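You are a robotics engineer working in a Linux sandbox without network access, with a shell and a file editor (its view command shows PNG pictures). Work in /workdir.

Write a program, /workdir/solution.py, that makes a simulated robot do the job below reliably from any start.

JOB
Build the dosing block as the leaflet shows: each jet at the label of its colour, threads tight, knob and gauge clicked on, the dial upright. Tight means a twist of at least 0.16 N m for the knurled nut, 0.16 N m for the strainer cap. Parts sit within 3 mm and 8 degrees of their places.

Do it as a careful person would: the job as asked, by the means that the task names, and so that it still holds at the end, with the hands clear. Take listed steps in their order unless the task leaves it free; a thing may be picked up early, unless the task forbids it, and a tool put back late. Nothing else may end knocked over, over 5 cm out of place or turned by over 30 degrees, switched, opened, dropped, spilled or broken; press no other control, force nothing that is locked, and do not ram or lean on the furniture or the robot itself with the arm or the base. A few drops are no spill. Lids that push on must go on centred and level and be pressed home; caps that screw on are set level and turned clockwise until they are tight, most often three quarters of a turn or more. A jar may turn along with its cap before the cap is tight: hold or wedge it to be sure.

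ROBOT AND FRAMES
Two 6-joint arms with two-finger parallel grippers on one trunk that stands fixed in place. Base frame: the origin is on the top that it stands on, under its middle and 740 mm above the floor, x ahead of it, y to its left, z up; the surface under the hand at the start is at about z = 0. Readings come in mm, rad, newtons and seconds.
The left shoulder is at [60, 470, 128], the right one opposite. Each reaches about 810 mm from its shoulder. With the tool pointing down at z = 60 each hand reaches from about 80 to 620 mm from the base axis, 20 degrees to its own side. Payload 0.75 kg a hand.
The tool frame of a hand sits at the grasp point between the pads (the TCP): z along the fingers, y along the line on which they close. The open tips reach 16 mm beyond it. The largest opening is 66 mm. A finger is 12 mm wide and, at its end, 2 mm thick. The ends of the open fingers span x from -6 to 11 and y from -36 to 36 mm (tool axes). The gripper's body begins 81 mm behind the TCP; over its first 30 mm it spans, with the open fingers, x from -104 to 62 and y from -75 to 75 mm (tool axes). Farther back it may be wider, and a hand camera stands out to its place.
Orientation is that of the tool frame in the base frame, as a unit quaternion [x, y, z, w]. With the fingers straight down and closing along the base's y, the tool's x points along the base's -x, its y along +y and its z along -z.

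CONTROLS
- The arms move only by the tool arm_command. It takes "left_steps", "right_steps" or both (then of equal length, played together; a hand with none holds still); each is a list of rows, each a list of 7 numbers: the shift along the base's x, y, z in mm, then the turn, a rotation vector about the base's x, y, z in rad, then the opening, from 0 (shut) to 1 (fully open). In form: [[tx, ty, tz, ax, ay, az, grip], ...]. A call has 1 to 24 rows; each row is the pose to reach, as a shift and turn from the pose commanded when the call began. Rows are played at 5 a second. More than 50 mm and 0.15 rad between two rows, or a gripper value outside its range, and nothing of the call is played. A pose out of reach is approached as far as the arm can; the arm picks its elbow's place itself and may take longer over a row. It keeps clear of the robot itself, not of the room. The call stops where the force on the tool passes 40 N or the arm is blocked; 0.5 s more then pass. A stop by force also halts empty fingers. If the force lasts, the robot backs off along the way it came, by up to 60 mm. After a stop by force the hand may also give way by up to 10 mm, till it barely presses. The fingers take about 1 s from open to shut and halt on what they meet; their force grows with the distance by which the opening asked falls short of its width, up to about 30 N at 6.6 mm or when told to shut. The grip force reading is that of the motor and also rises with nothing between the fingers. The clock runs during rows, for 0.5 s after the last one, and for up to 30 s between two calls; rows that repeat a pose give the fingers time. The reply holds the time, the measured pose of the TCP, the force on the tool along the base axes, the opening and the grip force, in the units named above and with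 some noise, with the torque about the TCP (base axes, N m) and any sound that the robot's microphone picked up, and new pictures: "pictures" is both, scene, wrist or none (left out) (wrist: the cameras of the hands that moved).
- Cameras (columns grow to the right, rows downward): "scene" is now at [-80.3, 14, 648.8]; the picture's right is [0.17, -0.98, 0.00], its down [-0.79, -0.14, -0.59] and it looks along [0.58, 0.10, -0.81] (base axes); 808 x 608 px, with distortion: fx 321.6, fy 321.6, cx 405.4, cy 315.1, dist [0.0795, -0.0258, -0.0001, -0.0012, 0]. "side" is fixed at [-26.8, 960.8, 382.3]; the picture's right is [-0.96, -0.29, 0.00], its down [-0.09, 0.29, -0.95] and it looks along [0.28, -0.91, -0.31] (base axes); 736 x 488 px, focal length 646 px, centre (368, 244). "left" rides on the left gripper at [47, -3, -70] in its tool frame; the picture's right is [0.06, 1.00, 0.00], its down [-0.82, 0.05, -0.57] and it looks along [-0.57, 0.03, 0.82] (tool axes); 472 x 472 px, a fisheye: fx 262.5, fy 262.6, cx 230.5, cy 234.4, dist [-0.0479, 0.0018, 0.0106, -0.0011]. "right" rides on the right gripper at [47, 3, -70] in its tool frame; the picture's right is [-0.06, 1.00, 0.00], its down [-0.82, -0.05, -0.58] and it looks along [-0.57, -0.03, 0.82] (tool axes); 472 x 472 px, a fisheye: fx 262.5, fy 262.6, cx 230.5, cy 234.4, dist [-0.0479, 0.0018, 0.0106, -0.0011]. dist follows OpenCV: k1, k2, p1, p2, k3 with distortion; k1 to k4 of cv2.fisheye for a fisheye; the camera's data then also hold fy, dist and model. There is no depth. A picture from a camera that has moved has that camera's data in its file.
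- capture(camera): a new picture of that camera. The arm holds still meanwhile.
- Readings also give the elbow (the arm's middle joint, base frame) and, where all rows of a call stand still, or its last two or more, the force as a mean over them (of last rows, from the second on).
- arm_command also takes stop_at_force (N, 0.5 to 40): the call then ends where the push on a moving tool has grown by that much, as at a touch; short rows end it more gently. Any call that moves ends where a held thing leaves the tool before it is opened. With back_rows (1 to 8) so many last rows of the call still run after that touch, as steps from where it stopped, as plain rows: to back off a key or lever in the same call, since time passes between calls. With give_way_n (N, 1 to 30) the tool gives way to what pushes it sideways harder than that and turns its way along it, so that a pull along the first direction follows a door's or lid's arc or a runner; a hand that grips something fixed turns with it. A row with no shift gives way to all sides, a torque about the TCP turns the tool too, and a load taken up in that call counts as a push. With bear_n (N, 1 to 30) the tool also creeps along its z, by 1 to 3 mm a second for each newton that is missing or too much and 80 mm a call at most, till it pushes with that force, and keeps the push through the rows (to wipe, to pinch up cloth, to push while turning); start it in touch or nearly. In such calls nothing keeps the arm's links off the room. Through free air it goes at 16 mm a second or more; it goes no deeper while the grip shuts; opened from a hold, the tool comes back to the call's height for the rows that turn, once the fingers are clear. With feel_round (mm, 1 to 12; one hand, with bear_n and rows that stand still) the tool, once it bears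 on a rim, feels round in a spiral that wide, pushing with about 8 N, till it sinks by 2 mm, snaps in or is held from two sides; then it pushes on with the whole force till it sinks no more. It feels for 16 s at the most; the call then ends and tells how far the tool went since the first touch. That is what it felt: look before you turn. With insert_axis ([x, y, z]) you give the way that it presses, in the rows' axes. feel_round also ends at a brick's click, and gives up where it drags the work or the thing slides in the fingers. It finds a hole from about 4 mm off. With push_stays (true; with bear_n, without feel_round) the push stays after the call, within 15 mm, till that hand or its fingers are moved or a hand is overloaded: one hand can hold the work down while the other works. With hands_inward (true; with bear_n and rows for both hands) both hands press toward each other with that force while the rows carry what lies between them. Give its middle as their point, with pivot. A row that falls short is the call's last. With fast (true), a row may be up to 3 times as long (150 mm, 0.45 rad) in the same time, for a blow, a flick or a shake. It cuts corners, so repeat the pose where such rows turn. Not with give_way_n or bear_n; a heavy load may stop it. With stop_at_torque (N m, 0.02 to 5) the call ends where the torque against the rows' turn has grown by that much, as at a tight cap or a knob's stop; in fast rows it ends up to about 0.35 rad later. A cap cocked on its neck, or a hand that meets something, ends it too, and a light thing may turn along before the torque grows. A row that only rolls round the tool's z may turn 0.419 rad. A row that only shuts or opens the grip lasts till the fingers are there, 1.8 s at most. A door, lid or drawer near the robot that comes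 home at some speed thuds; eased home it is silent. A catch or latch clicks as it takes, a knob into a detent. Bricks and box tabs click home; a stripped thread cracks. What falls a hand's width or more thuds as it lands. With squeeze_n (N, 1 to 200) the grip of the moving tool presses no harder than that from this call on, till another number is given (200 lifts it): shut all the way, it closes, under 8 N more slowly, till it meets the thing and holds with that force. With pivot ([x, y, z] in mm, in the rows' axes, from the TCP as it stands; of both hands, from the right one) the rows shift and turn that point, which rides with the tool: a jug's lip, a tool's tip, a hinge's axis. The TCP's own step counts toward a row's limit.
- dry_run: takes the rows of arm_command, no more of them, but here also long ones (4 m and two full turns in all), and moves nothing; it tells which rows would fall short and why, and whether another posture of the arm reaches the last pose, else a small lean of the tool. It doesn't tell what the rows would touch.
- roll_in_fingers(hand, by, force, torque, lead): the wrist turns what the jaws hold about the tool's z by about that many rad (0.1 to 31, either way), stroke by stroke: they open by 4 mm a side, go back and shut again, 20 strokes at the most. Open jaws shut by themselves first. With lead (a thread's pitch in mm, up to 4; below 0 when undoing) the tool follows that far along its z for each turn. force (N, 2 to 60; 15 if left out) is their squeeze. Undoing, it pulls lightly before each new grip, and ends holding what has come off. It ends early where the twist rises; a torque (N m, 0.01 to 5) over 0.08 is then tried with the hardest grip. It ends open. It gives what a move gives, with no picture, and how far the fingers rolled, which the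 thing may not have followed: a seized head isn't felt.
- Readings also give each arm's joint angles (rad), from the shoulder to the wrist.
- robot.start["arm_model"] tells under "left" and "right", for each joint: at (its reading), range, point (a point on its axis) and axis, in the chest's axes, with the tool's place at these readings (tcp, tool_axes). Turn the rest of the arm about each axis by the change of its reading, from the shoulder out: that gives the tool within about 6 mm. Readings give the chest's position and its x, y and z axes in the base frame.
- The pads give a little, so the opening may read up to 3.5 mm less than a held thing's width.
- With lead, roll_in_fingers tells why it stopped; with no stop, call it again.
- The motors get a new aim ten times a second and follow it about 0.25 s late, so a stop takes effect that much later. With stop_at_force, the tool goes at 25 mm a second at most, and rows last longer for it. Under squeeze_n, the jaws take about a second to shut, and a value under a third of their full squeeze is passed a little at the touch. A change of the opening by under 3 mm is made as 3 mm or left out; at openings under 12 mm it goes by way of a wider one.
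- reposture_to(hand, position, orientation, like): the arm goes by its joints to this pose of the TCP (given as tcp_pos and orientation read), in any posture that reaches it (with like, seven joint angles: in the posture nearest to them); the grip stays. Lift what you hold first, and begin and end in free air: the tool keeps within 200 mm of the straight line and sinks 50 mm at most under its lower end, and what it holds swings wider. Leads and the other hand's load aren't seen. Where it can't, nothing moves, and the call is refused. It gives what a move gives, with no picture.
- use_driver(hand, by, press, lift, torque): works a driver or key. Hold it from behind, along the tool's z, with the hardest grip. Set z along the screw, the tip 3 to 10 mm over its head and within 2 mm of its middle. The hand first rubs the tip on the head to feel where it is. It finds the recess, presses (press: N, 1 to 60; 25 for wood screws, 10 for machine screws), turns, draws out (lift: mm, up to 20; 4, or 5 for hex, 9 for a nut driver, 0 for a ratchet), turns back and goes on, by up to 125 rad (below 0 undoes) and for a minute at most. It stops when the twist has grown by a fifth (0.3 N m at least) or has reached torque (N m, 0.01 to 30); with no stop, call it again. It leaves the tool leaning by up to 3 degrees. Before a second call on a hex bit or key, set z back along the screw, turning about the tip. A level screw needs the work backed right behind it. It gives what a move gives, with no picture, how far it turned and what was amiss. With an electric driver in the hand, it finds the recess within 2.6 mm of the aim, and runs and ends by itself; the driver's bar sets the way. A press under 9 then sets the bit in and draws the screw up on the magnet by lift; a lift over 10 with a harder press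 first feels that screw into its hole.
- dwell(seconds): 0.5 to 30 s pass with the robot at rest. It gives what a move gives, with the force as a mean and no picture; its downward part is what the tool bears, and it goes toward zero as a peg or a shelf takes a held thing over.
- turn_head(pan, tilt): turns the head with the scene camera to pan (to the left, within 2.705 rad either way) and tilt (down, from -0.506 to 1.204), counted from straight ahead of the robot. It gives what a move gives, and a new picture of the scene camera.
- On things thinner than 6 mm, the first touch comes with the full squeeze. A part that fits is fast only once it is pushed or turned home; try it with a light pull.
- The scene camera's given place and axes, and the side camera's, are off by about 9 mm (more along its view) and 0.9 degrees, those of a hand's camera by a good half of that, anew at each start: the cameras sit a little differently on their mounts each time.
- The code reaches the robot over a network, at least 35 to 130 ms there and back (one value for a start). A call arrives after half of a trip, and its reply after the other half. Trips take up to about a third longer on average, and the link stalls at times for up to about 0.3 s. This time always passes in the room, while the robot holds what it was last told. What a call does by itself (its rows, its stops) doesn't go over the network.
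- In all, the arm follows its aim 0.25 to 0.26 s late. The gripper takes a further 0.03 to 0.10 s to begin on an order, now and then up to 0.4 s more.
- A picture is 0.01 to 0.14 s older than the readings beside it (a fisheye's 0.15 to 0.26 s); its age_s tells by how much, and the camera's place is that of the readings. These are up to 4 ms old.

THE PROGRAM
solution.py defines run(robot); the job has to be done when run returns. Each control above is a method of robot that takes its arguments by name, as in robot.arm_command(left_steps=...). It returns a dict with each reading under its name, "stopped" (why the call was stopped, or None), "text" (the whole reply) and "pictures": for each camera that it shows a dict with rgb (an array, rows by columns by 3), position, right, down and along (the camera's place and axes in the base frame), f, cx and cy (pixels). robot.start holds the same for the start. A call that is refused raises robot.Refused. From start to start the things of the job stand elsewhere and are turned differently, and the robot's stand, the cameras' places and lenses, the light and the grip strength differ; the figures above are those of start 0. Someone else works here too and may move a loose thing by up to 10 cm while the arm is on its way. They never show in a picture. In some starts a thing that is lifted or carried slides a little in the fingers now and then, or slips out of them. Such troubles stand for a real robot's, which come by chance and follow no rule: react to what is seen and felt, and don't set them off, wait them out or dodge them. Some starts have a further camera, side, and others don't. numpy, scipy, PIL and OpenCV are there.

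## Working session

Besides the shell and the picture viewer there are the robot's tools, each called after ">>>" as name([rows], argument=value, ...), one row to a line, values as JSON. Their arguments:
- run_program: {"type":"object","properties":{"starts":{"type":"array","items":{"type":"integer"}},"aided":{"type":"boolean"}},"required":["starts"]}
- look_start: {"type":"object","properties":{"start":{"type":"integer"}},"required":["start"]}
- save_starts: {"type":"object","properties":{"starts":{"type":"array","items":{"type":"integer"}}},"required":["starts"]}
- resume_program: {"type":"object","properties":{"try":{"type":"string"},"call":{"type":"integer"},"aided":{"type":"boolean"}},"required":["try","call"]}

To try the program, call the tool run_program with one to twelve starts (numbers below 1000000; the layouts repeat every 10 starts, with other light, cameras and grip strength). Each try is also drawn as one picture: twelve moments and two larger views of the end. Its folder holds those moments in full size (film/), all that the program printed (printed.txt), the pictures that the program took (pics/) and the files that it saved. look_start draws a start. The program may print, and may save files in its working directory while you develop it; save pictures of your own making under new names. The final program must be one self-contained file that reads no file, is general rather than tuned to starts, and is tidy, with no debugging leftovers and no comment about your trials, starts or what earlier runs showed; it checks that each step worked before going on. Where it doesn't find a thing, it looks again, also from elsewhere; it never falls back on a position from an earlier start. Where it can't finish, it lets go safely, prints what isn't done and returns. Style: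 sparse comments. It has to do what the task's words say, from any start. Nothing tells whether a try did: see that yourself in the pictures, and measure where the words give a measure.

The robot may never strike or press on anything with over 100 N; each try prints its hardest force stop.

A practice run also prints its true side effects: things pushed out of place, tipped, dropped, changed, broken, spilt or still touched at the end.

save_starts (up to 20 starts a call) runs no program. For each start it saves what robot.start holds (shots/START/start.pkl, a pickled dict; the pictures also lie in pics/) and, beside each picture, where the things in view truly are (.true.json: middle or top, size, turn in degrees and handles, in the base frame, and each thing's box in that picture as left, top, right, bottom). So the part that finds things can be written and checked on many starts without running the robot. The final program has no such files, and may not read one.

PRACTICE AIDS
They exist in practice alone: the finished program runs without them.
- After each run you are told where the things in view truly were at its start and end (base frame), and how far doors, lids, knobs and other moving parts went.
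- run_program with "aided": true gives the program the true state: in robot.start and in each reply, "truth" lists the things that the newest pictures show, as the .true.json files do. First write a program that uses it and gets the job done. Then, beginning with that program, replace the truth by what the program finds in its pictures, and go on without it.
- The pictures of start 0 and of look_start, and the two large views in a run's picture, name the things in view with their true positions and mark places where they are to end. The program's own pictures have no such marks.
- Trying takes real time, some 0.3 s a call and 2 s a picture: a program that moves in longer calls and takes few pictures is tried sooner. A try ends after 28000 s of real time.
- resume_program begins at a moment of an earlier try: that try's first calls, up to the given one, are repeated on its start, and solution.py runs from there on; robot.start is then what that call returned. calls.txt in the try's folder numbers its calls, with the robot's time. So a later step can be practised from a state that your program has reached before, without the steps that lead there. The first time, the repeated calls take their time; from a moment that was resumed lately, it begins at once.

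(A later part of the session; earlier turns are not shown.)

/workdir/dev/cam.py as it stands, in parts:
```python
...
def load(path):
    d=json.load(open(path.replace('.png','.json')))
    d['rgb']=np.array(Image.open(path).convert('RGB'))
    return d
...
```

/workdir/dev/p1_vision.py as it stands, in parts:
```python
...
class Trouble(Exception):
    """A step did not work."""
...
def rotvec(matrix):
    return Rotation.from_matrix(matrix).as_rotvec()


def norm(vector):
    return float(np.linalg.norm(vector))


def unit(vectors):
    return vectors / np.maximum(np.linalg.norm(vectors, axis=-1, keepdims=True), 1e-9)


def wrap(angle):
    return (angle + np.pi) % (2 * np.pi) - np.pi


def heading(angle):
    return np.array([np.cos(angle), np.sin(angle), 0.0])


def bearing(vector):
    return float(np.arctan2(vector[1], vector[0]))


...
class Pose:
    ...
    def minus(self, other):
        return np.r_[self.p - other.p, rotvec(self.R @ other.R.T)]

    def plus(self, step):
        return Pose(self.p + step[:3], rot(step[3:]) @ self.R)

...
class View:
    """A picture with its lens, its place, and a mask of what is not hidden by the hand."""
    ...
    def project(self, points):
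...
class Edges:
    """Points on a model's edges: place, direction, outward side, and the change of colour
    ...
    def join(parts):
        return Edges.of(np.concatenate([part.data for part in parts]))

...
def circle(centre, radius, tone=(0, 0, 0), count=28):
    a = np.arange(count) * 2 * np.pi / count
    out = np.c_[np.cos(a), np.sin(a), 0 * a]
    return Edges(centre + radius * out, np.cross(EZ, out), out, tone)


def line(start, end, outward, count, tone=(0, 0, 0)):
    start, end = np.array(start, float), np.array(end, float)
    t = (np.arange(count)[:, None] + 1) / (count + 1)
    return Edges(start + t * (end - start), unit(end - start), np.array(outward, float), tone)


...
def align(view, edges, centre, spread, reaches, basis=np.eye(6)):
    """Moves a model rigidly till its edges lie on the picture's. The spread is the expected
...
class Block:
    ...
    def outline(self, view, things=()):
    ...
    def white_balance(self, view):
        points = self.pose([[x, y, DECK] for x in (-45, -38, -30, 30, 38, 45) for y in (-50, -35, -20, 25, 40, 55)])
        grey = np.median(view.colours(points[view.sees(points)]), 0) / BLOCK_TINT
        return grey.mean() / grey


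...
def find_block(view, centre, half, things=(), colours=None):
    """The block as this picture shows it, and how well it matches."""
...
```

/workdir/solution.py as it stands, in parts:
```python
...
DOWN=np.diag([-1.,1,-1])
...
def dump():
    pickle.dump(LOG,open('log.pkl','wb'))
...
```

View /tmp/a.png

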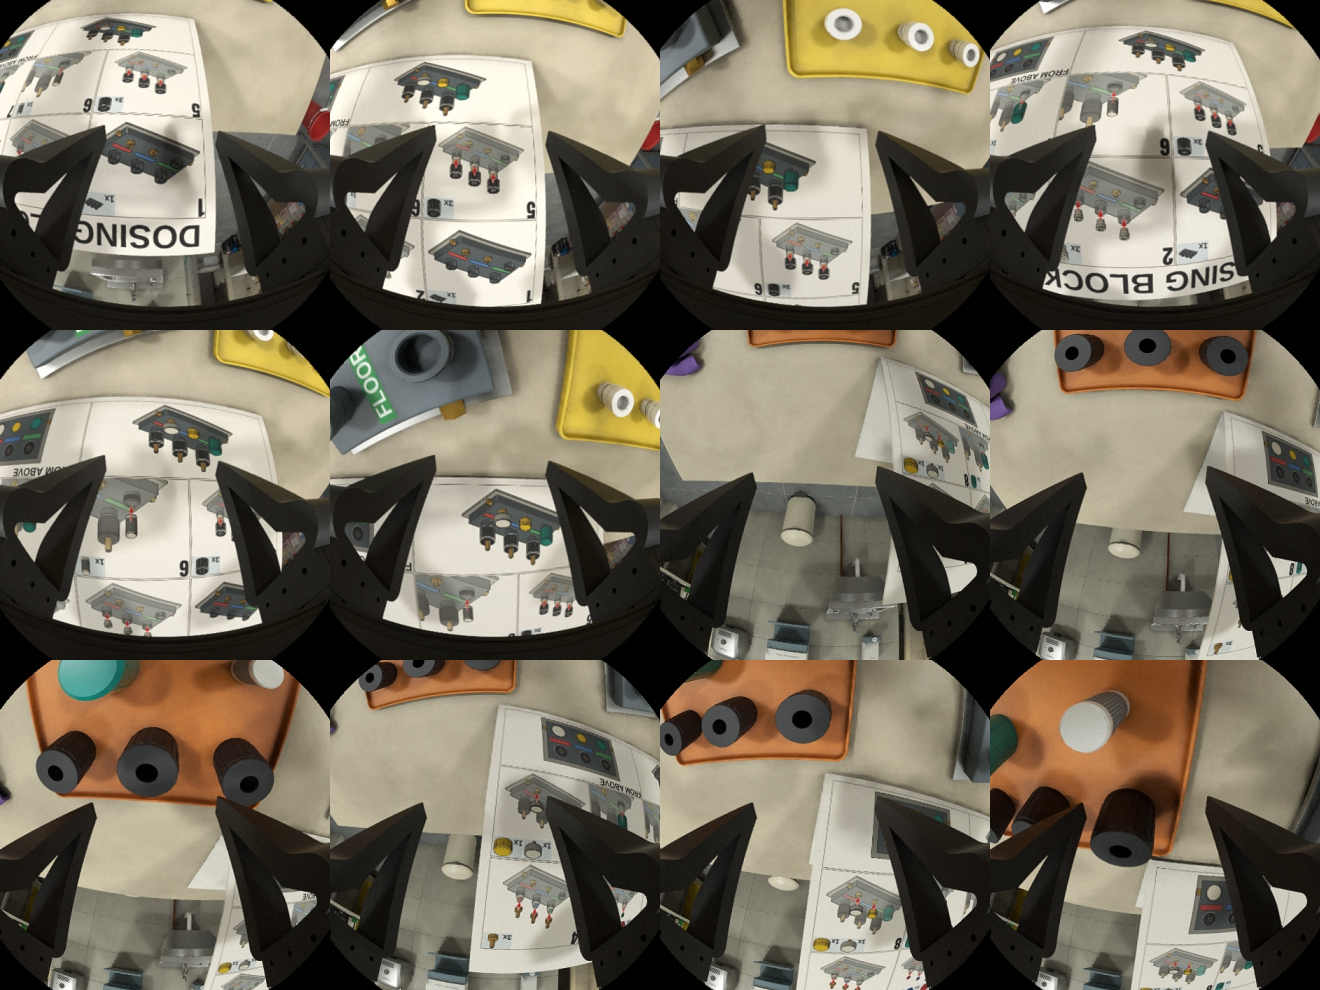

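```bash
cd /workdir/dev; cat > p2_arm.py <<'E'


# ---------------------------------------------------------------- arms

JOINTS = [0, 1, 3, 4, 5, 6]
FULL_GAP, TIP = 66.0, 16.0
TIP_FRONT, TIP_BACK = 7.9, -1.65
PAD = (TIP_FRONT + TIP_BACK) / 2
CRUISE = 180.0


def finger_edges(gap):
    parts = []
    for side in (1, -1):
        front, back = (np.array([x, side * gap / 2, TIP]) for x in (TIP_FRONT, TIP_BACK))
        parts += [line(front, back, -side * EY, 5, LIGHTER),
                  line(back, back + [-12.2, side * 3.2, -36], -side * EY, 14, LIGHTER),
                  line(front + [0, side * 3.1, 0], front + [5.1, side * 10.8, -22], EX + EZ, 14, LIGHTER)]
    return Edges.join(parts)


def finger_hull(gap, side, rises):
    """Corners of a finger's cross-sections, at these distances from its tip."""
    return np.array([[x, side * (gap / 2 + y), TIP - h] for h in rises
                     for x in (TIP_FRONT + 0.3 * h, TIP_BACK - 0.38 * h) for y in (0, 3 + 0.4 * h)])


class Chain:
    """The joints of one arm."""

    def __init__(self, start, side):
        model = start["arm_model"][side]
        chest = Pose(start["chest position"], np.array(start["chest axes"]).T)
        self.at, self.range = np.array(model["at"])[JOINTS], np.array(model["range"])[JOINTS]
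        self.points = chest(np.array(model["point"])[JOINTS])
        self.axes = unit(np.array(model["axis"])[JOINTS] @ chest.R.T)
        self.tool = chest * Pose(model["tcp"], Rotation.from_matrix(np.array(model["tool_axes"]).T).as_matrix())
        self.shoulder = self.points[0]

    def forward(self, joints):
        """The tool's pose and its change with each joint."""
        link, axes, points = Pose(), [], []
        for axis, point, turn in zip(self.axes, self.points, joints - self.at):
            axes.append(link.R @ axis)
            points.append(link(point))
            R = rot(axis * turn)
            link = link * Pose(point - R @ point, R)
        pose = link * self.tool
        return pose, np.r_[np.cross(axes, pose.p - points).T, np.transpose(axes)]

    def inverse(self, target):
        """The joint angles for a pose, or None where it is out of reach."""
        joints = self.at.copy()
        joints[0] += self.axes[0, 2] * wrap(bearing(target.p - self.shoulder) - bearing(self.tool.p - self.shoulder))
        pose, slope = self.forward(joints)
        joints[5] += bearing(pose.R.T @ target.R[:, 0]) * np.sign(slope[3:, 5] @ pose.axis)
        for _ in range(16):
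            pose, slope = self.forward(joints)
            step = np.linalg.lstsq(slope, target.minus(pose), rcond=None)[0]
            joints += step * min(1, 0.4 / max(abs(step).max(), 1e-9))
            if abs(step).max() < 1e-5:
                joints[5] = wrap(joints[5])
                inside = (joints > self.range[:, 0] + 0.08) & (joints < self.range[:, 1] - 0.08)
                return joints if inside.all() and joints[2] > 0.36 else None
        return None


class Arm:
    """An arm with its hand and camera. Poses are true ones, as far as it is calibrated."""

    def __init__(self, robot, side):
        self.robot, self.side = robot, side
        self.chain = Chain(robot.start, side)
        self.errors = np.zeros(11)
        self.gain = np.ones(3)
        self.note(robot.start)
        self.grip = self.gap
        self.mount = self.nominal = self.read.inv() * View(robot.start["pictures"][side]).pose

    def note(self, reply):
        self.reply = reply
        self.joints = np.array(reply[self.side + "_joint angles"])[JOINTS]
        self.read = Pose(reply[self.side + "_tcp_pos"], Rotation.from_quat(reply[self.side + "_orientation"]).as_matrix())
        self.gap = reply[self.side + "_opening"]
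        self.force = np.array(reply[self.side + "_ft_force"])
        return reply

    def correction(self, joints, errors):
        """From the read pose to the true one, by the joints' offsets, their sag and the base's shift."""
        pose, slope = self.chain.forward(joints)
        bent = joints + errors[:6]
        bent[1:3] += errors[6:8] * slope[2, 1:3] / 400
        return Pose(errors[8:]) * self.chain.forward(bent)[0] * pose.inv()

    @property
    def pose(self):
        return self.correction(self.joints, self.errors) * self.read

    def solve(self, target):
        """The joint readings at which the tool is at the target, or None."""
        joints = self.joints
        for _ in range(2):
            joints = self.chain.inverse(self.correction(joints, self.errors).inv() * target)
            if joints is None:
                break
        return joints

    def leaned(self, target, most=0.7):
        """The pose with the least outward lean that makes it reachable, or None."""
        across = heading(bearing(target.p - self.chain.shoulder) - np.pi / 2)
        for lean in np.arange(0, most + 0.01, 0.04):
            pose = Pose(target.p, rot(across * lean) @ target.R)
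            if self.solve(pose) is not None:
                return pose
        return None

    def play(self, steps, grip=None, **options):
        """Plays shifts and turns, each counted from the present command."""
        self.grip = self.grip if grip is None else float(np.clip(grip, 0, FULL_GAP))
        rows = [[*map(float, step), self.grip / FULL_GAP] for step in steps]
        return self.note(self.robot.arm_command(**{self.side + "_steps": rows}, **options))

    def shift(self, step, stride=30.0, **options):
        count = int(max(1, np.ceil(norm(step[:3]) / stride), np.ceil(norm(step[3:]) / 0.12)))
        for rows in np.array_split(np.arange(count), -(-count // 20)):
            reply = self.play([step * (i + 1) / count for i in range(len(rows))], **options)
            if reply["stopped"]:
                break
        return reply

    def move(self, target, stride=30.0):
        if self.shift(target.minus(self.pose), stride)["stopped"]:
            raise Trouble(f"the {self.side} arm was stopped on its way")

    def rise(self, height):
        for _ in range(4):
            if self.pose.p[2] > height - 12:
                return
            self.move(self.leaned(self.pose.up(height - self.pose.p[2])) or self.pose.up(20))

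    def sweep(self, target):
        """Goes by the joints, which keeps them within their ranges."""
        end = self.solve(target)
        if end is None:
            raise Trouble(f"the {self.side} arm cannot reach there")
        start, last = self.joints, self.read
        path = [self.chain.forward(start + (end - start) * t)[0] for t in np.linspace(0, 1, 9)]
        steps = np.array([a.minus(b) for a, b in zip(path, path[1:])])
        count = int(8 * np.linalg.norm(steps.reshape(8, 2, 3) / [[36], [0.125]], axis=2).max()) + 1
        path = [self.chain.forward(start + (end - start) * (i + 1) / count)[0] for i in range(count)]
        for first in range(0, count, 20):
            rows = path[first:first + 20]
            if self.play([pose.minus(last) for pose in rows])["stopped"]:
                raise Trouble(f"the {self.side} arm was stopped on its way")
            last = rows[-1]

    def travel(self, target, height=CRUISE):
        self.rise(height)
        self.sweep(self.leaned(target.up(max(0, height - target.p[2]))) or target)
        if target.p[2] < height:
            self.move(target)

    def park(self):
        rest = Pose(self.chain.shoulder * [1, 1, 0] + [260, 0, 230], DOWN)
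        if norm(rest.p - self.pose.p) > 60:
            self.travel(rest, 220)

    def hop(self, step):
        """Shifts the tool by way of a small loop, which ends with the joints' friction as it began."""
        aside = heading(bearing(self.pose.p - self.chain.shoulder) + np.pi / 2)
        up, side = np.r_[EZ, 0, 0, 0], np.r_[aside, 0, 0, 0]
        return self.play([step + up * z + side * y for z, y in ((20, 4), (20, 4), (12, 2), (6, 1), (2, 0.3), (0, 0), (0, 0))])

    def settle(self, target, tolerance=0.4):
        for _ in range(6):
            error = target.minus(self.pose)
            say("settle", error * [1, 1, 1, 57.3, 57.3, 57.3])  #D
            if norm(error[:2]) < tolerance and abs(error[2]) < 1.5 and norm(error[3:]) < 0.012:
                return
            self.hop(error)

    def set_gap(self, gap, **options):
        self.play(np.zeros((4, 6)), gap, **options)

    def look(self):
        picture = self.play(np.zeros((2, 6)), pictures="wrist")["pictures"][self.side]
        view = View(picture, self.gain)
        self.read.R = view.pose.R @ self.nominal.R.T
        in_hand = view.at(self.mount)
        view.free[int(view.middle[1] + 0.45 * view.focal[1]):] = 0
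        for side in (1, -1):
            corners = in_hand.project(finger_hull(self.gap - 1.5, side, np.arange(-1, 70, 5)))
            cv2.fillConvexPoly(view.free, cv2.convexHull(corners.round().astype(np.int32)), 0)
        return view.at(self.pose * self.mount)


# ---------------------------------------------------------------- calibration

ARM_SPREAD = [0.02, 0.02, 0.03, 0.03, 0.05, 0.05, 0.006, 0.006, 1, 1, 1]
MOUNT_SPREAD = [5, 5, 5, 0.012, 0.012, 0.012]


def weights(info, floor):
    return np.linalg.cholesky(np.linalg.inv(np.linalg.pinv(info) + np.diag(floor) ** 2)).T


class Calibration:
    """Fits an arm's errors and its camera's mount to pictures of the block and of the fingers."""

    def __init__(self, arm, block, known):
        self.arm, self.block, self.home = arm, block, block.pose
        self.spread = np.r_[ARM_SPREAD, MOUNT_SPREAD, [0.5, 0.5, 0.2, 1e-3, 1e-3, 2e-3] if known else [50, 50, 0.2, 1e-3, 1e-3, 0.2]]
        self.shots, self.views, self.fingers = [], [], None

    def add(self, view):
        arm = self.arm
        score, seen = find_block(view, self.block.pose.p, 60, colours=self.block.colours)
        say("calibration picture", score)  #D
        if score > 0.5:
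            match = align(view, seen.outline(view), seen.pose.p, (5, 5, 5, 0.05, 0.05, 0.05), (2, 1.5, 1.5))
            self.shots.append((arm.joints, arm.read, view.pose.inv() * match.motion * seen.pose,
                               weights(match.info, [0.3] * 3 + [0.002] * 3)))
            self.views.append(view)
            self.fit()

    def add_fingers(self):
        view = self.views[0].at(self.arm.mount)
        view.rgb = np.max([v.rgb for v in self.views], 0)
        view.free = np.ones_like(view.free)
        match = align(view, finger_edges(self.arm.gap), np.zeros(3), (4, 4, 4, 0.01, 0.01, 0.01), (14, 10, 7, 4, 3, 2, 2))
        say("fingers", match.score, match.motion.minus(Pose()) * [1, 1, 1, 57.3, 57.3, 57.3])  #D
        if match.score > 0.7:
            self.fingers = match.motion.inv() * self.arm.mount, weights(match.info, [0.5] * 3 + [0.004] * 3)
            self.fit()

    def unpack(self, x):
        x = x * self.spread
        return x[:11], self.arm.nominal.plus(x[11:17]), self.home.plus(x[17:])

    def misfit(self, x):
        errors, mount, block = self.unpack(x)
        rows = [weight @ (self.arm.correction(joints, errors) * read * mount * seen).minus(block)
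                for joints, read, seen, weight in self.shots]
        if self.fingers:
            seen, weight = self.fingers
            rows.append(weight @ (mount * seen.inv()).minus(Pose()))
        return np.concatenate([x, *rows])

    def fit(self):
        result = least_squares(self.misfit, np.zeros(len(self.spread)), loss="soft_l1", f_scale=3)
        self.arm.errors, self.arm.mount, self.block.pose = self.unpack(result.x)
        self.error = float(np.sqrt(np.mean(result.fun[len(self.spread):] ** 2)))
        say("fit", self.error, self.arm.errors[:8] * 1000, self.arm.errors[8:], (result.x * self.spread)[11:] * ([1, 1, 1, 57.3, 57.3, 57.3] * 2))  #D


def calibrate(arm, block, known):
    """Looks at the block from several sides. Unless it is known, the block's pose is fitted too."""
    if not known:
        block.pose = Pose(block.pose.p * [1, 1, 0], rot(bearing(block.pose.R[:, 0]) * EZ))
    calibration = Calibration(arm, block, known)
    arm.set_gap(FULL_GAP)
    for roll, out, aside, distance in ((0, 0, 0, 170), (1.2, 0.3, 0, 150), (2.4, 0, 0.25, 130), (0.6, 0.1, -0.3, 110),
                                       (-0.6, 0.35, 0.2, 110), (-2.4, 0.15, 0, 130), (-1.3, 0, -0.2, 150), (0, 0, 0, 100)):
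        middle = block.pose(DECK * EZ)
        azimuth = bearing(middle - arm.chain.shoulder)
        for lean in np.arange(out, 1.0, 0.08):
            R = rot(azimuth * EZ) @ rot([aside, -lean, 0]) @ rot(roll * EZ) @ DOWN
            pose = Pose(middle - R[:, 2] * distance / R[2, 2] ** 2, R)
            if arm.solve(pose) is not None:
                arm.travel(pose, 140 if calibration.shots else CRUISE)
                calibration.add(arm.look())
                break
        if len(calibration.shots) == 1:
            arm.gain = arm.gain * block.white_balance(calibration.views[0].at(arm.pose * arm.mount))
    if len(calibration.shots) < 5:
        raise Trouble(f"the {arm.side} hand's camera does not find the block")
    calibration.add_fingers()
E
cat > dbg.py <<'E'


# ---- debugging
import pickle, time, traceback, zlib
np.set_printoptions(suppress=True, linewidth=220, precision=2)
LOG = []
NCALL = [0]
def say(*a):
    print(f"[{NCALL[0]}]", *[np.round(x, 2) if isinstance(x, (float, np.ndarray)) else x for x in a])
class Spy:
    def __init__(s, robot): s._r = robot; s.start = robot.start; s.Refused = robot.Refused; s.keep("start", {}, robot.start)
    def keep(s, name, k, r):
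        r2 = dict(r); r2["pictures"] = {n: dict(p, rgb=cv2.imencode(".png", p["rgb"])[1]) for n, p in (r.get("pictures") or {}).items()}
        LOG.append(dict(r2, call=name, args=k, n=NCALL[0]))
    def __getattr__(s, name):
        def f(**k):
            r = getattr(s._r, name)(**k); NCALL[0] += 1; s.keep(name, k, r)
            if r.get("stopped"): say("STOPPED", r["stopped"])
            if "out of reach" in r.get("text", ""): say("SHORT")
            return r
        return f
def remember(**k): LOG[-1].update({n: copy.deepcopy(v) for n, v in k.items()})
def plain(x):
    if isinstance(x, Pose): return ("Pose", x.p, x.R)
    if isinstance(x, dict): return {k: plain(v) for k, v in x.items()}
    if isinstance(x, list): return [plain(v) for v in x]
    return x
_look = Arm.look
def look(self):
    v = _look(self); remember(side=self.side, cam=v.pose, tool=self.pose, mount=self.mount, gain=self.gain, errors=self.errors); return v
Arm.look = look
_run = run
def run(robot):
    t = time.time()
    try: _run(Spy(robot))
    except Exception: traceback.print_exc(file=__import__("sys").stdout)
    pickle.dump(plain(LOG), open("log.pkl", "wb")); print("calls", NCALL[0], "real", round(time.time() - t), "cpu", round(time.process_time()), "sim", LOG[-1].get("time_s"))
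E
cat > build.py <<'E'
import sys,re,glob
# build.py [final|debug] [extra files...]
mode=sys.argv[1]; src=''.join(open(f).read() for f in sorted(glob.glob('/workdir/dev/p[0-9]_*.py')))
if mode=='final':
    src=''.join(l for l in src.splitlines(True) if not l.rstrip().endswith('#D'))
    open('/workdir/solution.py','w').write(src)
else:
    lib=src+'\nnp.set_printoptions(suppress=True,linewidth=220,precision=2)\ndef say(*a):\n    if VERBOSE: print(*[np.round(x,2) if isinstance(x,(float,np.ndarray)) else x for x in a])\nVERBOSE=True\ndef remember(**k): pass\n'
    open('/workdir/dev/lib.py','w').write(lib)
    if mode=='debug':
        extra=[open(f).read() for f in sys.argv[2:]]
        open('/workdir/solution.py','w').write(src+'\n\n'+'\n'.join(extra)+open('/workdir/dev/dbg.py').read())
print(len(src.splitlines()),'lines')
E
cat > x1.py <<'E'
def run(robot):
    L,R=Arm(robot,'left'),Arm(robot,'right')
    s,block=find_block(View(robot.start['pictures']['scene']),np.array([300,50,0.]),220)
    say('scene',s,block.pose.p)
    R.park(); calibrate(L,block,False); say('block',block.pose.p,np.degrees(bearing(block.pose.R[:,0])))
    for k,site in enumerate((PORTS[0],PORTS[2],SOCKET)):
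        t=Pose(block.pose(site)+45*EZ,rot(k*EZ)@DOWN)
        L.travel(t); L.settle(t,0.15); v=L.look()
        m=align(v,block.outline(v),t.p,(3,3,3,.02,.02,.02),(6,4,3,2,2)); say('blockshift',m.score,m.motion(t.p)-t.p,rotvec(m.motion.R)*57.3)
    L.park(); calibrate(R,block,True); R.park()
E
python build.py debug x1.py; python - <<'E'
import pickle
from lib import *
s=pickle.load(open('../shots/0/start.pkl','rb'))
class Rb: start=s
for h in('left','right'):
    a=Arm(Rb,h); print(a.chain.range.T,a.chain.shoulder,a.mount.p,a.solve(Pose([315,106,100],rot(1*EZ)@DOWN)))
E
```

```text
634 lines
[[-3.05 -1.82  0.03 -3.05 -1.83 -3.05]
 [ 3.05  1.22  3.11  3.05  2.2   3.05]] [ 59.9 469.9  80.1] [ 47.44  -1.76 -69.64] [0.96 0.35 1.53 0.   1.27 1.96]
[[-3.05 -1.82  0.03 -3.05 -1.83 -3.05]
 [ 3.05  1.22  3.11  3.05  2.2   3.05]] [  59.9 -470.1   80.1] [ 46.95   2.44 -70.94] None
```

```bash
cd /workdir/dev; python - <<'E'
s=open('p2_arm.py').read()
s=s.replace('''        self.mount = self.nominal = self.read.inv() * View(robot.start["pictures"][side]).pose
''','''        self.mount = self.nominal = None
''')
s=s.replace('''        view = View(picture, self.gain)
''','''        view = View(picture, self.gain)
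        if self.nominal is None:
            self.mount = self.nominal = self.read.inv() * view.pose
''')
open('p2_arm.py','w').write(s)
E
python build.py debug x1.py
```

```text
636 lines
```

>>> run_program(starts=[0], aided=true)

```text
start 0: the program ran to its end; ended at 84 s after 42 calls; force stops 0; side effects: none; picture: runs/008_start0/film.png
truly, at the start (base frame, mm): dosing block middle [315.0, 106.0, 30.0], turned -166.0 degrees; check valve middle [405.0, 417.0, 17.0], turned -90.0 degrees; green jet middle [330.0, 293.0, 13.0], turned -90.0 degrees; hose tail middle [223.0, 487.0, 22.0], turned 121.0 degrees; check valve middle [405.0, 355.0, 17.0], turned -90.0 degrees; blue jet middle [292.0, 442.0, 13.0], turned 66.0 degrees; hose tail middle [161.0, 328.0, 22.0], turned 124.0 degrees; check valve middle [405.0, 293.0, 17.0], turned -90.0 degrees; red jet middle [318.0, 372.0, 13.0], turned 178.0 degrees; hose tail middle [170.0, 262.0, 22.0], turned 39.0 degrees; mesh strainer middle [330.0, -115.0, 24.0], turned -90.0 degrees; knurled nut middle [405.0, -107.0, 23.0], turned -90.0 degrees; knurled nut middle [405.0, -175.0, 23.0], turned -90.0 degrees; knurled nut middle [405.0, -243.0, 23.0], turned -90.0 degrees; strainer cap middle [337.0, -205.0, 26.0], turned -4.0 degrees; flow knob middle [227.0, -142.0, 15.0], turned 34.0 degrees
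truly, at the end (base frame, mm): dosing block middle [315.0, 106.0, 30.0], turned -166.0 degrees; check valve middle [405.0, 417.0, 17.0], turned -90.0 degrees; green jet middle [330.0, 293.0, 13.0], turned -90.0 degrees; hose tail middle [223.0, 487.0, 22.0], turned 121.0 degrees; check valve middle [405.0, 355.0, 17.0], turned -90.0 degrees; blue jet middle [292.0, 442.0, 13.0], turned 66.0 degrees; hose tail middle [161.0, 328.0, 22.0], turned 124.0 degrees; check valve middle [405.0, 293.0, 17.0], turned -90.0 degrees; red jet middle [318.0, 372.0, 13.0], turned 178.0 degrees; hose tail middle [170.0, 262.0, 22.0], turned 39.0 degrees; mesh strainer middle [330.0, -115.0, 24.0], turned -90.0 degrees; knurled nut middle [405.0, -107.0, 23.0], turned -90.0 degrees; knurled nut middle [405.0, -175.0, 23.0], turned -90.0 degrees; knurled nut middle [405.0, -243.0, 23.0], turned -90.0 degrees; strainer cap middle [337.0, -205.0, 26.0], turned -4.0 degrees; flow knob middle [227.0, -142.0, 15.0], turned 34.0 degrees
4   0.33   0.21 -11.49  -9.39   0.02  -0.01   0.03   0.36]
[13] calibration picture 0.84
[13] fit 0.61 [ -0.6    9.45  -4.29 -10.38  52.39 -63.33   0.82  -6.44] [ 0.    0.   -0.71] [  0.89  -0.35  -8.19  -0.     0.18   0.22 -11.49 -10.15   0.03  -0.     0.02   0.9 ]
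[15] calibration picture 0.94
[15] fit 0.62 [ -0.66   7.67  -1.25 -10.46  50.94 -65.     1.06  -5.65] [ 0.    0.   -0.73] [  0.6   -0.32  -8.21  -0.01   0.25   0.22 -11.55  -9.91   0.03  -0.01   0.03   0.79]
[17] calibration picture 0.9
[17] fit 0.62 [ -0.64   7.72  -0.85 -10.26  50.65 -65.76   1.99  -5.84] [ 0.    0.   -0.76] [  0.55  -0.42  -8.03  -0.04   0.25   0.23 -11.58  -9.94   0.03  -0.01   0.03   0.74]
[20] calibration picture 0.91
[20] fit 0.62 [ -0.75   7.53  -2.14 -10.16  51.19 -66.65   1.49  -6.55] [ 0.    0.   -0.92] [  0.44  -0.29  -8.12  -0.01   0.27   0.25 -11.58  -9.94   0.04   0.     0.03   0.69]
[20] fingers 1.0 [ 0.21  0.23  0.62  0.14  0.11 -0.04]
[20] fit 0.6 [ -0.73   6.63   0.26 -10.19  51.05 -65.24   1.19  -4.88] [ 0.    0.   -1.21] [  0.41  -0.27  -8.51  -0.02   0.27   0.33 -11.77  -9.67   0.05   0.01   0.03   0.69]
[20] block [305.12 106.48   0.05] -166.46
[23] settle [-1.44  0.13 -5.31  0.04  0.36 -0.1 ]
[24] settle [-1.18 -0.82  0.55  0.05  0.12 -0.09]
[25] settle [ 0.29 -0.89  2.27 -0.06 -0.   -0.08]
[26] settle [ 0.35  0.82 -2.29 -0.06 -0.1  -0.09]
[27] settle [-1.01 -0.79  1.19  0.05 -0.23 -0.09]
[28] settle [ 0.36  0.9   0.1  -0.06 -0.1  -0.08]
[30] blockshift 0.88 [ 0.07  0.43 -0.67] [ 0.03  0.15 -0.08]
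[33] settle [ 2.07 -2.96 -6.18  0.39  0.19 -0.33]
[34] settle [-1.94 -0.26 -4.79  0.75  0.23  0.18]
[35] settle [ 1.55  0.44  0.12  0.26 -0.04  0.09]
[36] settle [-0.08 -0.91 -0.19 -0.27  0.2  -0.43]
[37] settle [-0.17  1.03  0.08  0.14  0.15  0.18]
[38] settle [-0.78 -0.83  0.79 -0.31  0.01  0.24]
[40] blockshift 0.83 [-0.09 -0.03  0.66] [-0.17  0.01 -0.01]
Traceback (most recent call last):
  File "solution.py", line 683, in run
    try: _run(Spy(robot))
         ~~~~^^^^^^^^^^^^
  File "solution.py", line 646, in run
    L.travel(t); L.settle(t,0.15); v=L.look()
    ~~~~~~~~^^^
  File "solution.py", line 516, in travel
    self.sweep(self.leaned(target.up(max(0, height - target.p[2]))) or target)
    ~~~~~~~~~~^^^^^^^^^^^^^^^^^^^^^^^^^^^^^^^^^^^^^^^^^^^^^^^^^^^^^^^^^^^^^^^^
  File "solution.py", line 502, in sweep
    raise Trouble(f"the {self.side} arm cannot reach there")
<run_path>.Trouble: the left arm cannot reach there
calls 42 real 53 cpu 11 sim 83.8
```

```bash
cd /workdir/dev; cat > lg.py <<'E'
import pickle,glob,numpy as np,cv2,sys
from lib import *
from cam import sheet
def unplain(x):
    if isinstance(x,tuple) and len(x)==3 and isinstance(x[0],str) and x[0]=='Pose': return Pose(x[1],x[2])
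    if isinstance(x,dict): return {k:unplain(v) for k,v in x.items()}
    if isinstance(x,list): return [unplain(v) for v in x]
    return x
def load(n):
    f=glob.glob(f'/workdir/runs/{n:03d}_*/log.pkl')[0]; L=unplain(pickle.load(open(f,'rb')))
    for r in L:
        for p in r['pictures'].values(): p['rgb']=cv2.imdecode(p['rgb'],1)
    return L
def view(r):
    v=View(r['pictures'][r['side']],r['gain']); h=v.at(r['mount'])
    v.free[int(v.middle[1]+0.45*v.focal[1]):]=0
    for side in (1,-1):
        c=h.project(finger_hull(r[r['side']+'_opening']-1.5,side,np.arange(-1,70,5)))
        cv2.fillConvexPoly(v.free,cv2.convexHull(c.round().astype(np.int32)),0)
    return v.at(r['cam'])
def draw(v,edges=(),k=2,mask=False,crop=None):
    im=cv2.resize(v.rgb.clip(0,255).astype('u1'),None,fx=k,fy=k,interpolation=cv2.INTER_CUBIC)
    if mask:
        m=cv2.resize(v.free,None,fx=k,fy=k)<.5; im[m]=im[m]*.7+[60,0,60]
    for i,e in enumerate(edges):
        P=e.points if hasattr(e,'points') else e
        for u in v.project(P): cv2.circle(im,tuple(int(x) for x in ((u+.5)*k-.5).round()),1,[(255,0,255),(0,255,255),(255,0,0),(0,255,0)][i%4],-1)
    if crop is not None:
        c,h=crop; u=(v.project(c)*k).astype(int); h*=k; im=np.pad(im,((h,h),(h,h),(0,0)))[max(u[1],0):max(u[1],0)+2*h,max(u[0],0):max(u[0],0)+2*h]
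    return im
class Rb:
    def __init__(s,st): s.start=st
E
python - <<'E'
from lg import *
L=load(8); a=Arm(Rb(L[0]),'left'); aim=Pose(a.read.p,DOWN)
for r in L[1:]:
    if 'left_steps' in r['args']:
        aim=aim.plus(np.array(r['args']['left_steps'][-1][:6])); a.note(r)
        q=a.chain.inverse(aim); qr=a.chain.inverse(a.read)
        if r['n']>20: print(r['n'],len(r['args']['left_steps']),r['time_s'],'aim',(q*1000).round(1),'q',(qr*1000).round(1),'d',((qr-q)*1000).round(1),a.force)
print(L[30]['text'])
E
```

```text
21 2 47.8 aim [ 981.1  263.8 1345.9    5.7 1458.    75.6] q [ 982.5  291.8 1356.1   -0.2 1462.4   76.8] d [ 1.4 27.9 10.2 -5.9  4.4  1.2] [ 1.1 -1.5 -3.1]
22 8 50.0 aim [ 874.9  509.7  929.8  -19.  1610.7  938.5] q [ 877.1  508.7  941.9  -18.6 1615.5  934.8] d [ 2.3 -1.  12.1  0.4  4.8 -3.6] [-8.3 10.9 -6.4]
23 4 51.4 aim [ 860.4  533.6 1198.4   11.4 1334.1  927.6] q [ 862.3  536.9 1186.     6.5 1354.6  928.3] d [  1.9   3.3 -12.4  -4.9  20.5   0.7] [-0.1 -1.2  3.6]
24 7 53.3 aim [ 860.7  536.6 1211.2   16.  1323.   925.3] q [ 860.2  539.3 1201.7    9.8 1339.   925.4] d [-0.5  2.8 -9.5 -6.2 16.   0.2] [ 1.  -1.1  2.1]
25 7 55.3 aim [ 863.1  537.1 1208.3   17.  1327.2  926. ] q [ 862.2  538.6 1208.9   10.  1335.3  927.4] d [-0.9  1.5  0.6 -7.   8.   1.4] [ 1.3 -2.   4. ]
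26 7 57.3 aim [ 863.5  538.4 1198.5   17.7 1335.   925. ] q [ 863.9  541.3 1188.8   11.5 1353.9  929. ] d [ 0.4  2.9 -9.7 -6.2 18.9  4. ] [ 1.2 -1.4  3.6]
27 7 59.2 aim [ 862.1  536.9 1208.8   17.3 1324.2  921.9] q [ 858.6  542.1 1199.2   14.7 1342.4  922.9] d [-3.5  5.2 -9.6 -2.6 18.2  1. ] [ 1.5 -0.9  3.2]
28 7 61.2 aim [ 866.1  534.5 1208.9   13.3 1324.6  925.1] q [ 864.   543.1 1193.8   11.5 1347.1  929.1] d [ -2.    8.6 -15.1  -1.8  22.5   4. ] [ 0.1 -0.5  3.2]
29 7 63.2 aim [ 864.5  531.3 1214.1   12.9 1320.7  922.1] q [ 861.   543.3 1208.7   12.3 1335.   915.7] d [-3.5 12.  -5.4 -0.6 14.2 -6.3] [ 4.  -3.4  2.9]
30 2 64.2 aim [ 864.5  531.3 1214.1   12.9 1320.7  922.1] q [ 861.1  542.8 1209.8   12.3 1334.3  915.8] d [-3.5 11.5 -4.3 -0.6 13.6 -6.3] [ 2.6 -3.9  2.1]
31 3 65.4 aim [ 864.5  517.9  953.4   12.5 1594.9  925.6] q [ 860.9  533.7  945.2   10.7 1609.5  918.9] d [-3.6 15.9 -8.2 -1.8 14.6 -6.7] [-6.6  8.3 -4.7]
32 9 67.8 aim [1176.6  322.9 1261.6  -11.  1487.6 2244. ] q [1175.3  357.3 1240.    -9.9 1511.  2236.5] d [ -1.3  34.4 -21.5   1.   23.4  -7.5] [  4.5 -12.7   2.3]
33 3 69.0 aim [1162.9  331.2 1506.8   11.4 1206.8 2230. ] q [1163.5  348.5 1489.2   10.6 1235.7 2232.8] d [  0.6  17.3 -17.6  -0.9  29.    2.8] [ 2.4 -5.7  0.4]
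34 7 71.0 aim [1160.9  353.2 1493.8   12.6 1205.4 2221.9] q [1156.8  359.2 1477.4   12.7 1230.8 2216.6] d [ -4.1   6.  -16.4   0.1  25.3  -5.3] [ 1.  -0.7  3. ]
35 7 72.9 aim [1165.9  364.6 1491.8   10.2 1209.5 2230.8] q [1164.   367.7 1481.    13.4 1228.5 2225.2] d [ -1.9   3.1 -10.9   3.3  19.   -5.6] [0.3 0.1 3.3]
36 7 74.9 aim [1163.5  367.6 1486.5    7.5 1215.7 2230.9] q [1162.9  370.1 1476.1    5.6 1237.9 2235.5] d [ -0.6   2.5 -10.4  -1.9  22.2   4.6] [ 0.5 -0.7  3.9]
37 7 76.9 aim [1162.   368.5 1485.9   13.6 1212.5 2220.2] q [1162.8  372.  1474.2    9.4 1231.5 2223.6] d [  0.8   3.5 -11.7  -4.2  19.    3.4] [ 0.8 -1.2  3.6]
38 7 78.9 aim [1160.9  367.2 1487.5   14.8 1215.5 2222. ] q [1160.4  373.1 1474.9    8.5 1238.  2220.4] d [ -0.6   5.9 -12.6  -6.4  22.5  -1.7] [ 2.1 -3.2  3. ]
39 7 80.8 aim [1162.4  364.8 1488.8   16.9 1211.7 2227.1] q [1159.4  372.2 1481.2   12.5 1232.  2228.1] d [-3.   7.4 -7.6 -4.4 20.4  1. ] [ 1.2 -4.   2.7]
40 2 81.8 aim [1162.4  364.8 1488.8   16.9 1211.7 2227.1] q [1159.5  371.9 1482.2   12.5 1231.2 2228.2] d [-2.9  7.1 -6.5 -4.4 19.5  1.1] [ 2.1 -3.1  1.6]
41 3 83.0 aim [1162.4  319.9 1279.    15.9 1466.3 2231.3] q [1161.3  349.5 1281.7   15.  1480.  2230. ] d [-1.  29.6  2.7 -0.9 13.7 -1.4] [ 1.3 -1.4 -5.1]
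42 1 83.8 aim [1162.4  319.5 1236.4   15.8 1509.2 2232. ] q [1161.8  347.8 1238.5   12.7 1523.1 2231.1] d [-0.6 28.3  2.1 -3.1 13.8 -0.9] [ 0.4 -0.5 -4. ]
time_s: 64.2
left_tcp_pos: [391.8, 80.0, 100.6]
left_orientation: [-0.029, 0.999, -0.025, 0.013]
left_ft_force: [2.6, -3.9, 2.1]
left_mean force: [3.94, -4.21, 2.22]
left_wrist_torque: [0.19, 0.04, -0.03]
left_opening: 66.0
left_grip_force: 0.1
left_joint angles: [0.862, 0.543, 0.0, 1.21, 0.012, 1.335, 0.916]
left_elbow: [194.0, 314.1, 353.9]
right_tcp_pos: [320.0, -470.4, 235.9]
right_orientation: [0.0, 1.0, 0.0, 0.004]
right_ft_force: [1.5, -0.5, 0.5]
right_mean force: [1.14, 0.02, 0.09]
right_wrist_torque: [0.0, -0.02, 0.0]
right_opening: 66.0
right_grip_force: 0.1
right_joint angles: [-0.002, -0.332, 0.0, 1.887, 0.0, 1.578, -0.002]
right_elbow: [19.0, -470.0, 431.1]
left joints allow a turn about the tool's z of: [3.84, -2.094]
chest position: [-0.1, -0.1, 128.1]
chest axes: [[1.0, 0.0, 0.0], [0.0, 1.0, 0.0], [0.0, 0.0, 1.0]]
head pan, tilt: [0.175, 0.939]
```

```bash
cd /workdir/dev; cat > x2.py <<'E'
def run(robot):
    L=Arm(robot,'left'); R=Arm(robot,'right'); R.park()
    t=Pose([390,80,160],rot(0*EZ)@DOWN); L.travel(t.up(20)); L.move(t.up(-10))
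    z=np.zeros(6)
    def show(tag): say(tag,L.read.minus(t)*[1,1,1,57.3,57.3,57.3],L.force)
    show('begin')
    for i in range(12): L.play([[0,0,-1,0,0,0]]); show('down')
    for i in range(3): L.play([z]*5); show('still')
    for i in range(10): L.play([[.3,.26,0,0,0,0]]); show('tang')
    for i in range(10): L.play([[-.3,-.26,0,0,0,0]]); show('tang-')
    for k in range(3):
        L.move(t.up(30)); L.move(t.up(-5))
        for i in range(10):
            e=t.minus(L.read); e[2]=-1.5; e[3:]*=0; e[:2]*=.8; L.play([e]); show('servo')
E
python build.py debug x2.py
```

```text
636 lines
```

>>> run_program(starts=[0], aided=true)

```text
start 0: the program ran to its end; ended at 66 s after 75 calls; force stops 0; side effects: none; picture: runs/009_start0/film.png
truly, at the start (base frame, mm): dosing block middle [315.0, 106.0, 30.0], turned -166.0 degrees; check valve middle [405.0, 417.0, 17.0], turned -90.0 degrees; green jet middle [330.0, 293.0, 13.0], turned -90.0 degrees; hose tail middle [223.0, 487.0, 22.0], turned 121.0 degrees; check valve middle [405.0, 355.0, 17.0], turned -90.0 degrees; blue jet middle [292.0, 442.0, 13.0], turned 66.0 degrees; hose tail middle [161.0, 328.0, 22.0], turned 124.0 degrees; check valve middle [405.0, 293.0, 17.0], turned -90.0 degrees; red jet middle [318.0, 372.0, 13.0], turned 178.0 degrees; hose tail middle [170.0, 262.0, 22.0], turned 39.0 degrees; mesh strainer middle [330.0, -115.0, 24.0], turned -90.0 degrees; knurled nut middle [405.0, -107.0, 23.0], turned -90.0 degrees; knurled nut middle [405.0, -175.0, 23.0], turned -90.0 degrees; knurled nut middle [405.0, -243.0, 23.0], turned -90.0 degrees; strainer cap middle [337.0, -205.0, 26.0], turned -4.0 degrees; flow knob middle [227.0, -142.0, 15.0],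 turned 34.0 degrees
truly, at the end (base frame, mm): dosing block middle [315.0, 106.0, 30.0], turned -166.0 degrees; check valve middle [405.0, 417.0, 17.0], turned -90.0 degrees; green jet middle [330.0, 293.0, 13.0], turned -90.0 degrees; hose tail middle [223.0, 487.0, 22.0], turned 121.0 degrees; check valve middle [405.0, 355.0, 17.0], turned -90.0 degrees; blue jet middle [292.0, 442.0, 13.0], turned 66.0 degrees; hose tail middle [161.0, 328.0, 22.0], turned 124.0 degrees; check valve middle [405.0, 293.0, 17.0], turned -90.0 degrees; red jet middle [318.0, 372.0, 13.0], turned 178.0 degrees; hose tail middle [170.0, 262.0, 22.0], turned 39.0 degrees; mesh strainer middle [330.0, -115.0, 24.0], turned -90.0 degrees; knurled nut middle [405.0, -107.0, 23.0], turned -90.0 degrees; knurled nut middle [405.0, -175.0, 23.0], turned -90.0 degrees; knurled nut middle [405.0, -243.0, 23.0], turned -90.0 degrees; strainer cap middle [337.0, -205.0, 26.0], turned -4.0 degrees; flow knob middle [227.0, -142.0, 15.0], turned 34.0 degrees
2.5    0.11  -0.34   0.23] [ 1.5 -1.6  0.7]
[37] tang- [  4.8    2.   -22.2    0.11  -0.34   0.23] [-6.   6.5 -3.7]
[38] tang- [  4.3    1.   -22.3    0.11  -0.34   0.23] [ 0.7 -0.9  0.8]
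[39] tang- [  4.2    1.   -22.3    0.11  -0.34   0.23] [ 0.8 -0.5 -0.2]
[42] servo [ -1.    -1.5  -15.     0.92   0.8   -0.11] [  9.6 -12.5   2.6]
[43] servo [ -1.2   -1.   -17.1    0.92   0.8   -0.34] [  9.9 -12.5   2.7]
[44] servo [  0.2   -0.5  -18.3    0.92   0.8   -0.34] [  9.1 -12.5   3.2]
[45] servo [ -0.3   -0.1  -21.     0.92   0.92  -0.34] [ 10.9 -13.3   1.4]
[46] servo [  0.2    0.   -20.9    0.92   0.8   -0.34] [ 7.6 -8.4  1. ]
[47] servo [  0.5   -0.2  -21.5    0.8    0.8   -0.34] [  9.7 -11.6   2.1]
[48] servo [ -0.2    0.9  -25.6    1.03   0.92  -0.34] [ 11.2 -12.4   1.6]
[49] servo [  0.2    0.5  -25.5    0.92   0.8   -0.34] [  7.9 -11.    0.8]
[50] servo [  0.4    0.   -25.6    0.69   0.69  -0.34] [  8.9 -10.6   1.9]
[51] servo [  0.2    0.3  -28.     0.8    0.69  -0.34] [  9.  -10.7   1.4]
[54] servo [  0.4    0.1  -15.5    0.69   0.57   0.46] [ 11.3 -13.5   1.4]
[55] servo [  0.8   -0.1  -16.3    0.57   0.46   0.46] [  9.7 -12.5   2.4]
[56] servo [  0.5    0.2  -18.6    0.57   0.57   0.46] [ 10.4 -12.5   1.7]
[57] servo [ -1.     1.3  -20.8    0.69   0.57   0.46] [ 11.3 -12.7   1.8]
[58] servo [ -1.6    0.7  -20.8    0.57   0.46   0.46] [ 6.3 -6.6 -0.4]
[59] servo [ -1.2   -0.1  -20.     0.34   0.34   0.46] [-2.8  4.  -3.8]
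[60] servo [ -0.9   -0.4  -19.8    0.34   0.34   0.46] [ 0.7 -2.1 -0.1]
[61] servo [  0.2   -0.6  -19.8    0.11   0.11   0.46] [ 4.7 -6.3  1.8]
[62] servo [  0.6   -0.6  -20.5    0.     0.11   0.46] [ 6.6 -6.8  2.7]
[63] servo [  0.6   -0.2  -23.1    0.11   0.23   0.46] [ 6.9 -7.2  2.3]
[66] servo [  0.2   -0.1  -14.1    0.46   0.46  -0.34] [  8.7 -10.1   1.4]
[67] servo [  0.2    0.2  -15.6    0.46   0.46  -0.34] [  7.8 -10.2   2.5]
[68] servo [ -0.4    0.7  -18.9    0.69   0.57  -0.34] [  9.5 -10.2   1.7]
[69] servo [ -0.4    0.7  -19.6    0.69   0.57  -0.34] [ 8.1 -9.1  2.5]
[70] servo [ -0.1    0.2  -19.6    0.46   0.46  -0.34] [ 4.1 -4.7  1.3]
[71] servo [  0.3    0.1  -19.7    0.46   0.46  -0.34] [ 3.3 -4.6  1.3]
[72] servo [  0.3   -0.4  -21.6    0.46   0.34  -0.34] [ 6.8 -8.9  2.2]
[73] servo [  0.5   -0.3  -23.2    0.46   0.34  -0.34] [ 6.2 -7.2  2.1]
[74] servo [  0.3   -0.1  -24.6    0.46   0.34  -0.34] [ 7.9 -7.6  1.9]
[75] servo [ -0.2    0.4  -27.9    0.57   0.46  -0.34] [ 8.1 -9.5  2.5]
calls 75 real 31 cpu 1 sim 65.5
```

```bash
cd /workdir; cut -c1-110 runs/009*/printed.txt
```

```text
[4] begin [ 3.4  -1.   -8.5  -0.11 -0.57  0.11] [ 3.4 -3.3  2.9]
[5] down [  3.2   -0.7  -10.9    0.    -0.57   0.11] [ 4.1 -4.4  3.5]
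[6] down [  3.2   -0.7  -11.2    0.    -0.57   0.11] [ 3.8 -3.9  3.2]
[7] down [  3.2   -0.8  -12.6    0.    -0.57   0.11] [ 5.  -4.6  3.1]
[8] down [  3.1   -0.7  -12.8    0.    -0.46   0.11] [ 0.5 -0.7  1. ]
[9] down [  3.5   -1.1  -13.    -0.11  -0.57   0.11] [ 3.6 -3.3  3.2]
[10] down [  3.5   -1.2  -13.2   -0.11  -0.57   0.11] [ 4.2 -3.3  2.7]
[11] down [  3.4   -1.1  -15.3   -0.11  -0.57   0.11] [ 3.5 -4.8  3.6]
[12] down [  3.5   -1.3  -15.5   -0.11  -0.57   0.11] [ 1.5 -1.2  2.5]
[13] down [  3.5   -1.   -17.5   -0.11  -0.57   0.11] [ 3.8 -3.4  2.3]
[14] down [  3.5   -0.9  -17.7   -0.11  -0.57   0.11] [ 2.5 -4.   3.5]
[15] down [  3.7   -1.2  -18.    -0.11  -0.57   0.11] [ 2.9 -3.8  3.2]
[16] down [  2.8   -0.7  -21.5    0.    -0.46   0.11] [ 3.6 -4.5  3.3]
[17] still [  2.7   -0.6  -21.7    0.11  -0.34   0.11] [ 3.9 -3.9  2.3]
[18] still [  2.7   -0.5  -21.9    0.11  -0.34   0.11] [ 3.5 -3.8  1.5]
[19] still [  2.9   -0.3  -22.     0.11  -0.34   0.11] [ 2.7 -4.1  2.6]
[20] tang [  2.9   -0.2  -22.     0.11  -0.34   0.11] [ 3.  -2.3  1.9]
[21] tang [  2.9   -0.2  -22.1    0.11  -0.34   0.11] [ 1.3 -2.4  1.2]
[22] tang [  2.9   -0.2  -22.2    0.11  -0.34   0.11] [-1.2  0.9  0.8]
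[23] tang [  3.2    0.   -22.2    0.11  -0.34   0.23] [ 3.9 -5.   2.6]
[24] tang [  3.3    0.2  -22.3    0.11  -0.34   0.23] [-0.6  1.1 -1.5]
[25] tang [  4.5    1.2  -22.3    0.11  -0.34   0.34] [-1.   0.3  0.2]
[26] tang [  4.5    1.2  -22.3    0.11  -0.34   0.23] [-0.6 -0.1  0.4]
[27] tang [  4.5    1.2  -22.3    0.11  -0.34   0.23] [-0.3  0.3  1. ]
[28] tang [  5.     1.6  -22.4    0.11  -0.34   0.23] [ 4.6 -6.7  2. ]
[29] tang [  5.     1.6  -22.5    0.11  -0.34   0.23] [ 5.7 -5.7  2.6]
[30] tang- [  5.     1.7  -22.6    0.11  -0.34   0.23] [ 4.6 -5.1  2.3]
[31] tang- [  4.9    2.   -22.4    0.11  -0.34   0.23] [ 0.3  0.1 -0.3]
[32] tang- [  4.9    2.   -22.4    0.11  -0.34   0.23] [-0.3  0.3  1. ]
[33] tang- [  4.9    2.   -22.5    0.11  -0.34   0.23] [-0.9 -0.5  0.3]
[34] tang- [  4.9    2.   -22.5    0.11  -0.34   0.23] [-1.9  2.2 -0.1]
[35] tang- [  4.9    1.9  -22.4    0.11  -0.34   0.23] [ 1.4 -1.1  0.8]
[36] tang- [  4.9    1.9  -22.5    0.11  -0.34   0.23] [ 1.5 -1.6  0.7]
[37] tang- [  4.8    2.   -22.2    0.11  -0.34   0.23] [-6.   6.5 -3.7]
[38] tang- [  4.3    1.   -22.3    0.11  -0.34   0.23] [ 0.7 -0.9  0.8]
[39] tang- [  4.2    1.   -22.3    0.11  -0.34   0.23] [ 0.8 -0.5 -0.2]
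[42] servo [ -1.    -1.5  -15.     0.92   0.8   -0.11] [  9.6 -12.5   2.6]
[43] servo [ -1.2   -1.   -17.1    0.92   0.8   -0.34] [  9.9 -12.5   2.7]
[44] servo [  0.2   -0.5  -18.3    0.92   0.8   -0.34] [  9.1 -12.5   3.2]
[45] servo [ -0.3   -0.1  -21.     0.92   0.92  -0.34] [ 10.9 -13.3   1.4]
[46] servo [  0.2    0.   -20.9    0.92   0.8   -0.34] [ 7.6 -8.4  1. ]
[47] servo [  0.5   -0.2  -21.5    0.8    0.8   -0.34] [  9.7 -11.6   2.1]
[48] servo [ -0.2    0.9  -25.6    1.03   0.92  -0.34] [ 11.2 -12.4   1.6]
[49] servo [  0.2    0.5  -25.5    0.92   0.8   -0.34] [  7.9 -11.    0.8]
[50] servo [  0.4    0.   -25.6    0.69   0.69  -0.34] [  8.9 -10.6   1.9]
[51] servo [  0.2    0.3  -28.     0.8    0.69  -0.34] [  9.  -10.7   1.4]
[54] servo [  0.4    0.1  -15.5    0.69   0.57   0.46] [ 11.3 -13.5   1.4]
[55] servo [  0.8   -0.1  -16.3    0.57   0.46   0.46] [  9.7 -12.5   2.4]
[56] servo [  0.5    0.2  -18.6    0.57   0.57   0.46] [ 10.4 -12.5   1.7]
[57] servo [ -1.     1.3  -20.8    0.69   0.57   0.46] [ 11.3 -12.7   1.8]
[58] servo [ -1.6    0.7  -20.8    0.57   0.46   0.46] [ 6.3 -6.6 -0.4]
[59] servo [ -1.2   -0.1  -20.     0.34   0.34   0.46] [-2.8  4.  -3.8]
[60] servo [ -0.9   -0.4  -19.8    0.34   0.34   0.46] [ 0.7 -2.1 -0.1]
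[61] servo [  0.2   -0.6  -19.8    0.11   0.11   0.46] [ 4.7 -6.3  1.8]
[62] servo [  0.6   -0.6  -20.5    0.     0.11   0.46] [ 6.6 -6.8  2.7]
[63] servo [  0.6   -0.2  -23.1    0.11   0.23   0.46] [ 6.9 -7.2  2.3]
[66] servo [  0.2   -0.1  -14.1    0.46   0.46  -0.34] [  8.7 -10.1   1.4]
[67] servo [  0.2    0.2  -15.6    0.46   0.46  -0.34] [  7.8 -10.2   2.5]
[68] servo [ -0.4    0.7  -18.9    0.69   0.57  -0.34] [  9.5 -10.2   1.7]
[69] servo [ -0.4    0.7  -19.6    0.69   0.57  -0.34] [ 8.1 -9.1  2.5]
[70] servo [ -0.1    0.2  -19.6    0.46   0.46  -0.34] [ 4.1 -4.7  1.3]
[71] servo [  0.3    0.1  -19.7    0.46   0.46  -0.34] [ 3.3 -4.6  1.3]
[72] servo [  0.3   -0.4  -21.6    0.46   0.34  -0.34] [ 6.8 -8.9  2.2]
[73] servo [  0.5   -0.3  -23.2    0.46   0.34  -0.34] [ 6.2 -7.2  2.1]
[74] servo [  0.3   -0.1  -24.6    0.46   0.34  -0.34] [ 7.9 -7.6  1.9]
[75] servo [ -0.2    0.4  -27.9    0.57   0.46  -0.34] [ 8.1 -9.5  2.5]
calls 75 real 31 cpu 1 sim 65.5
```

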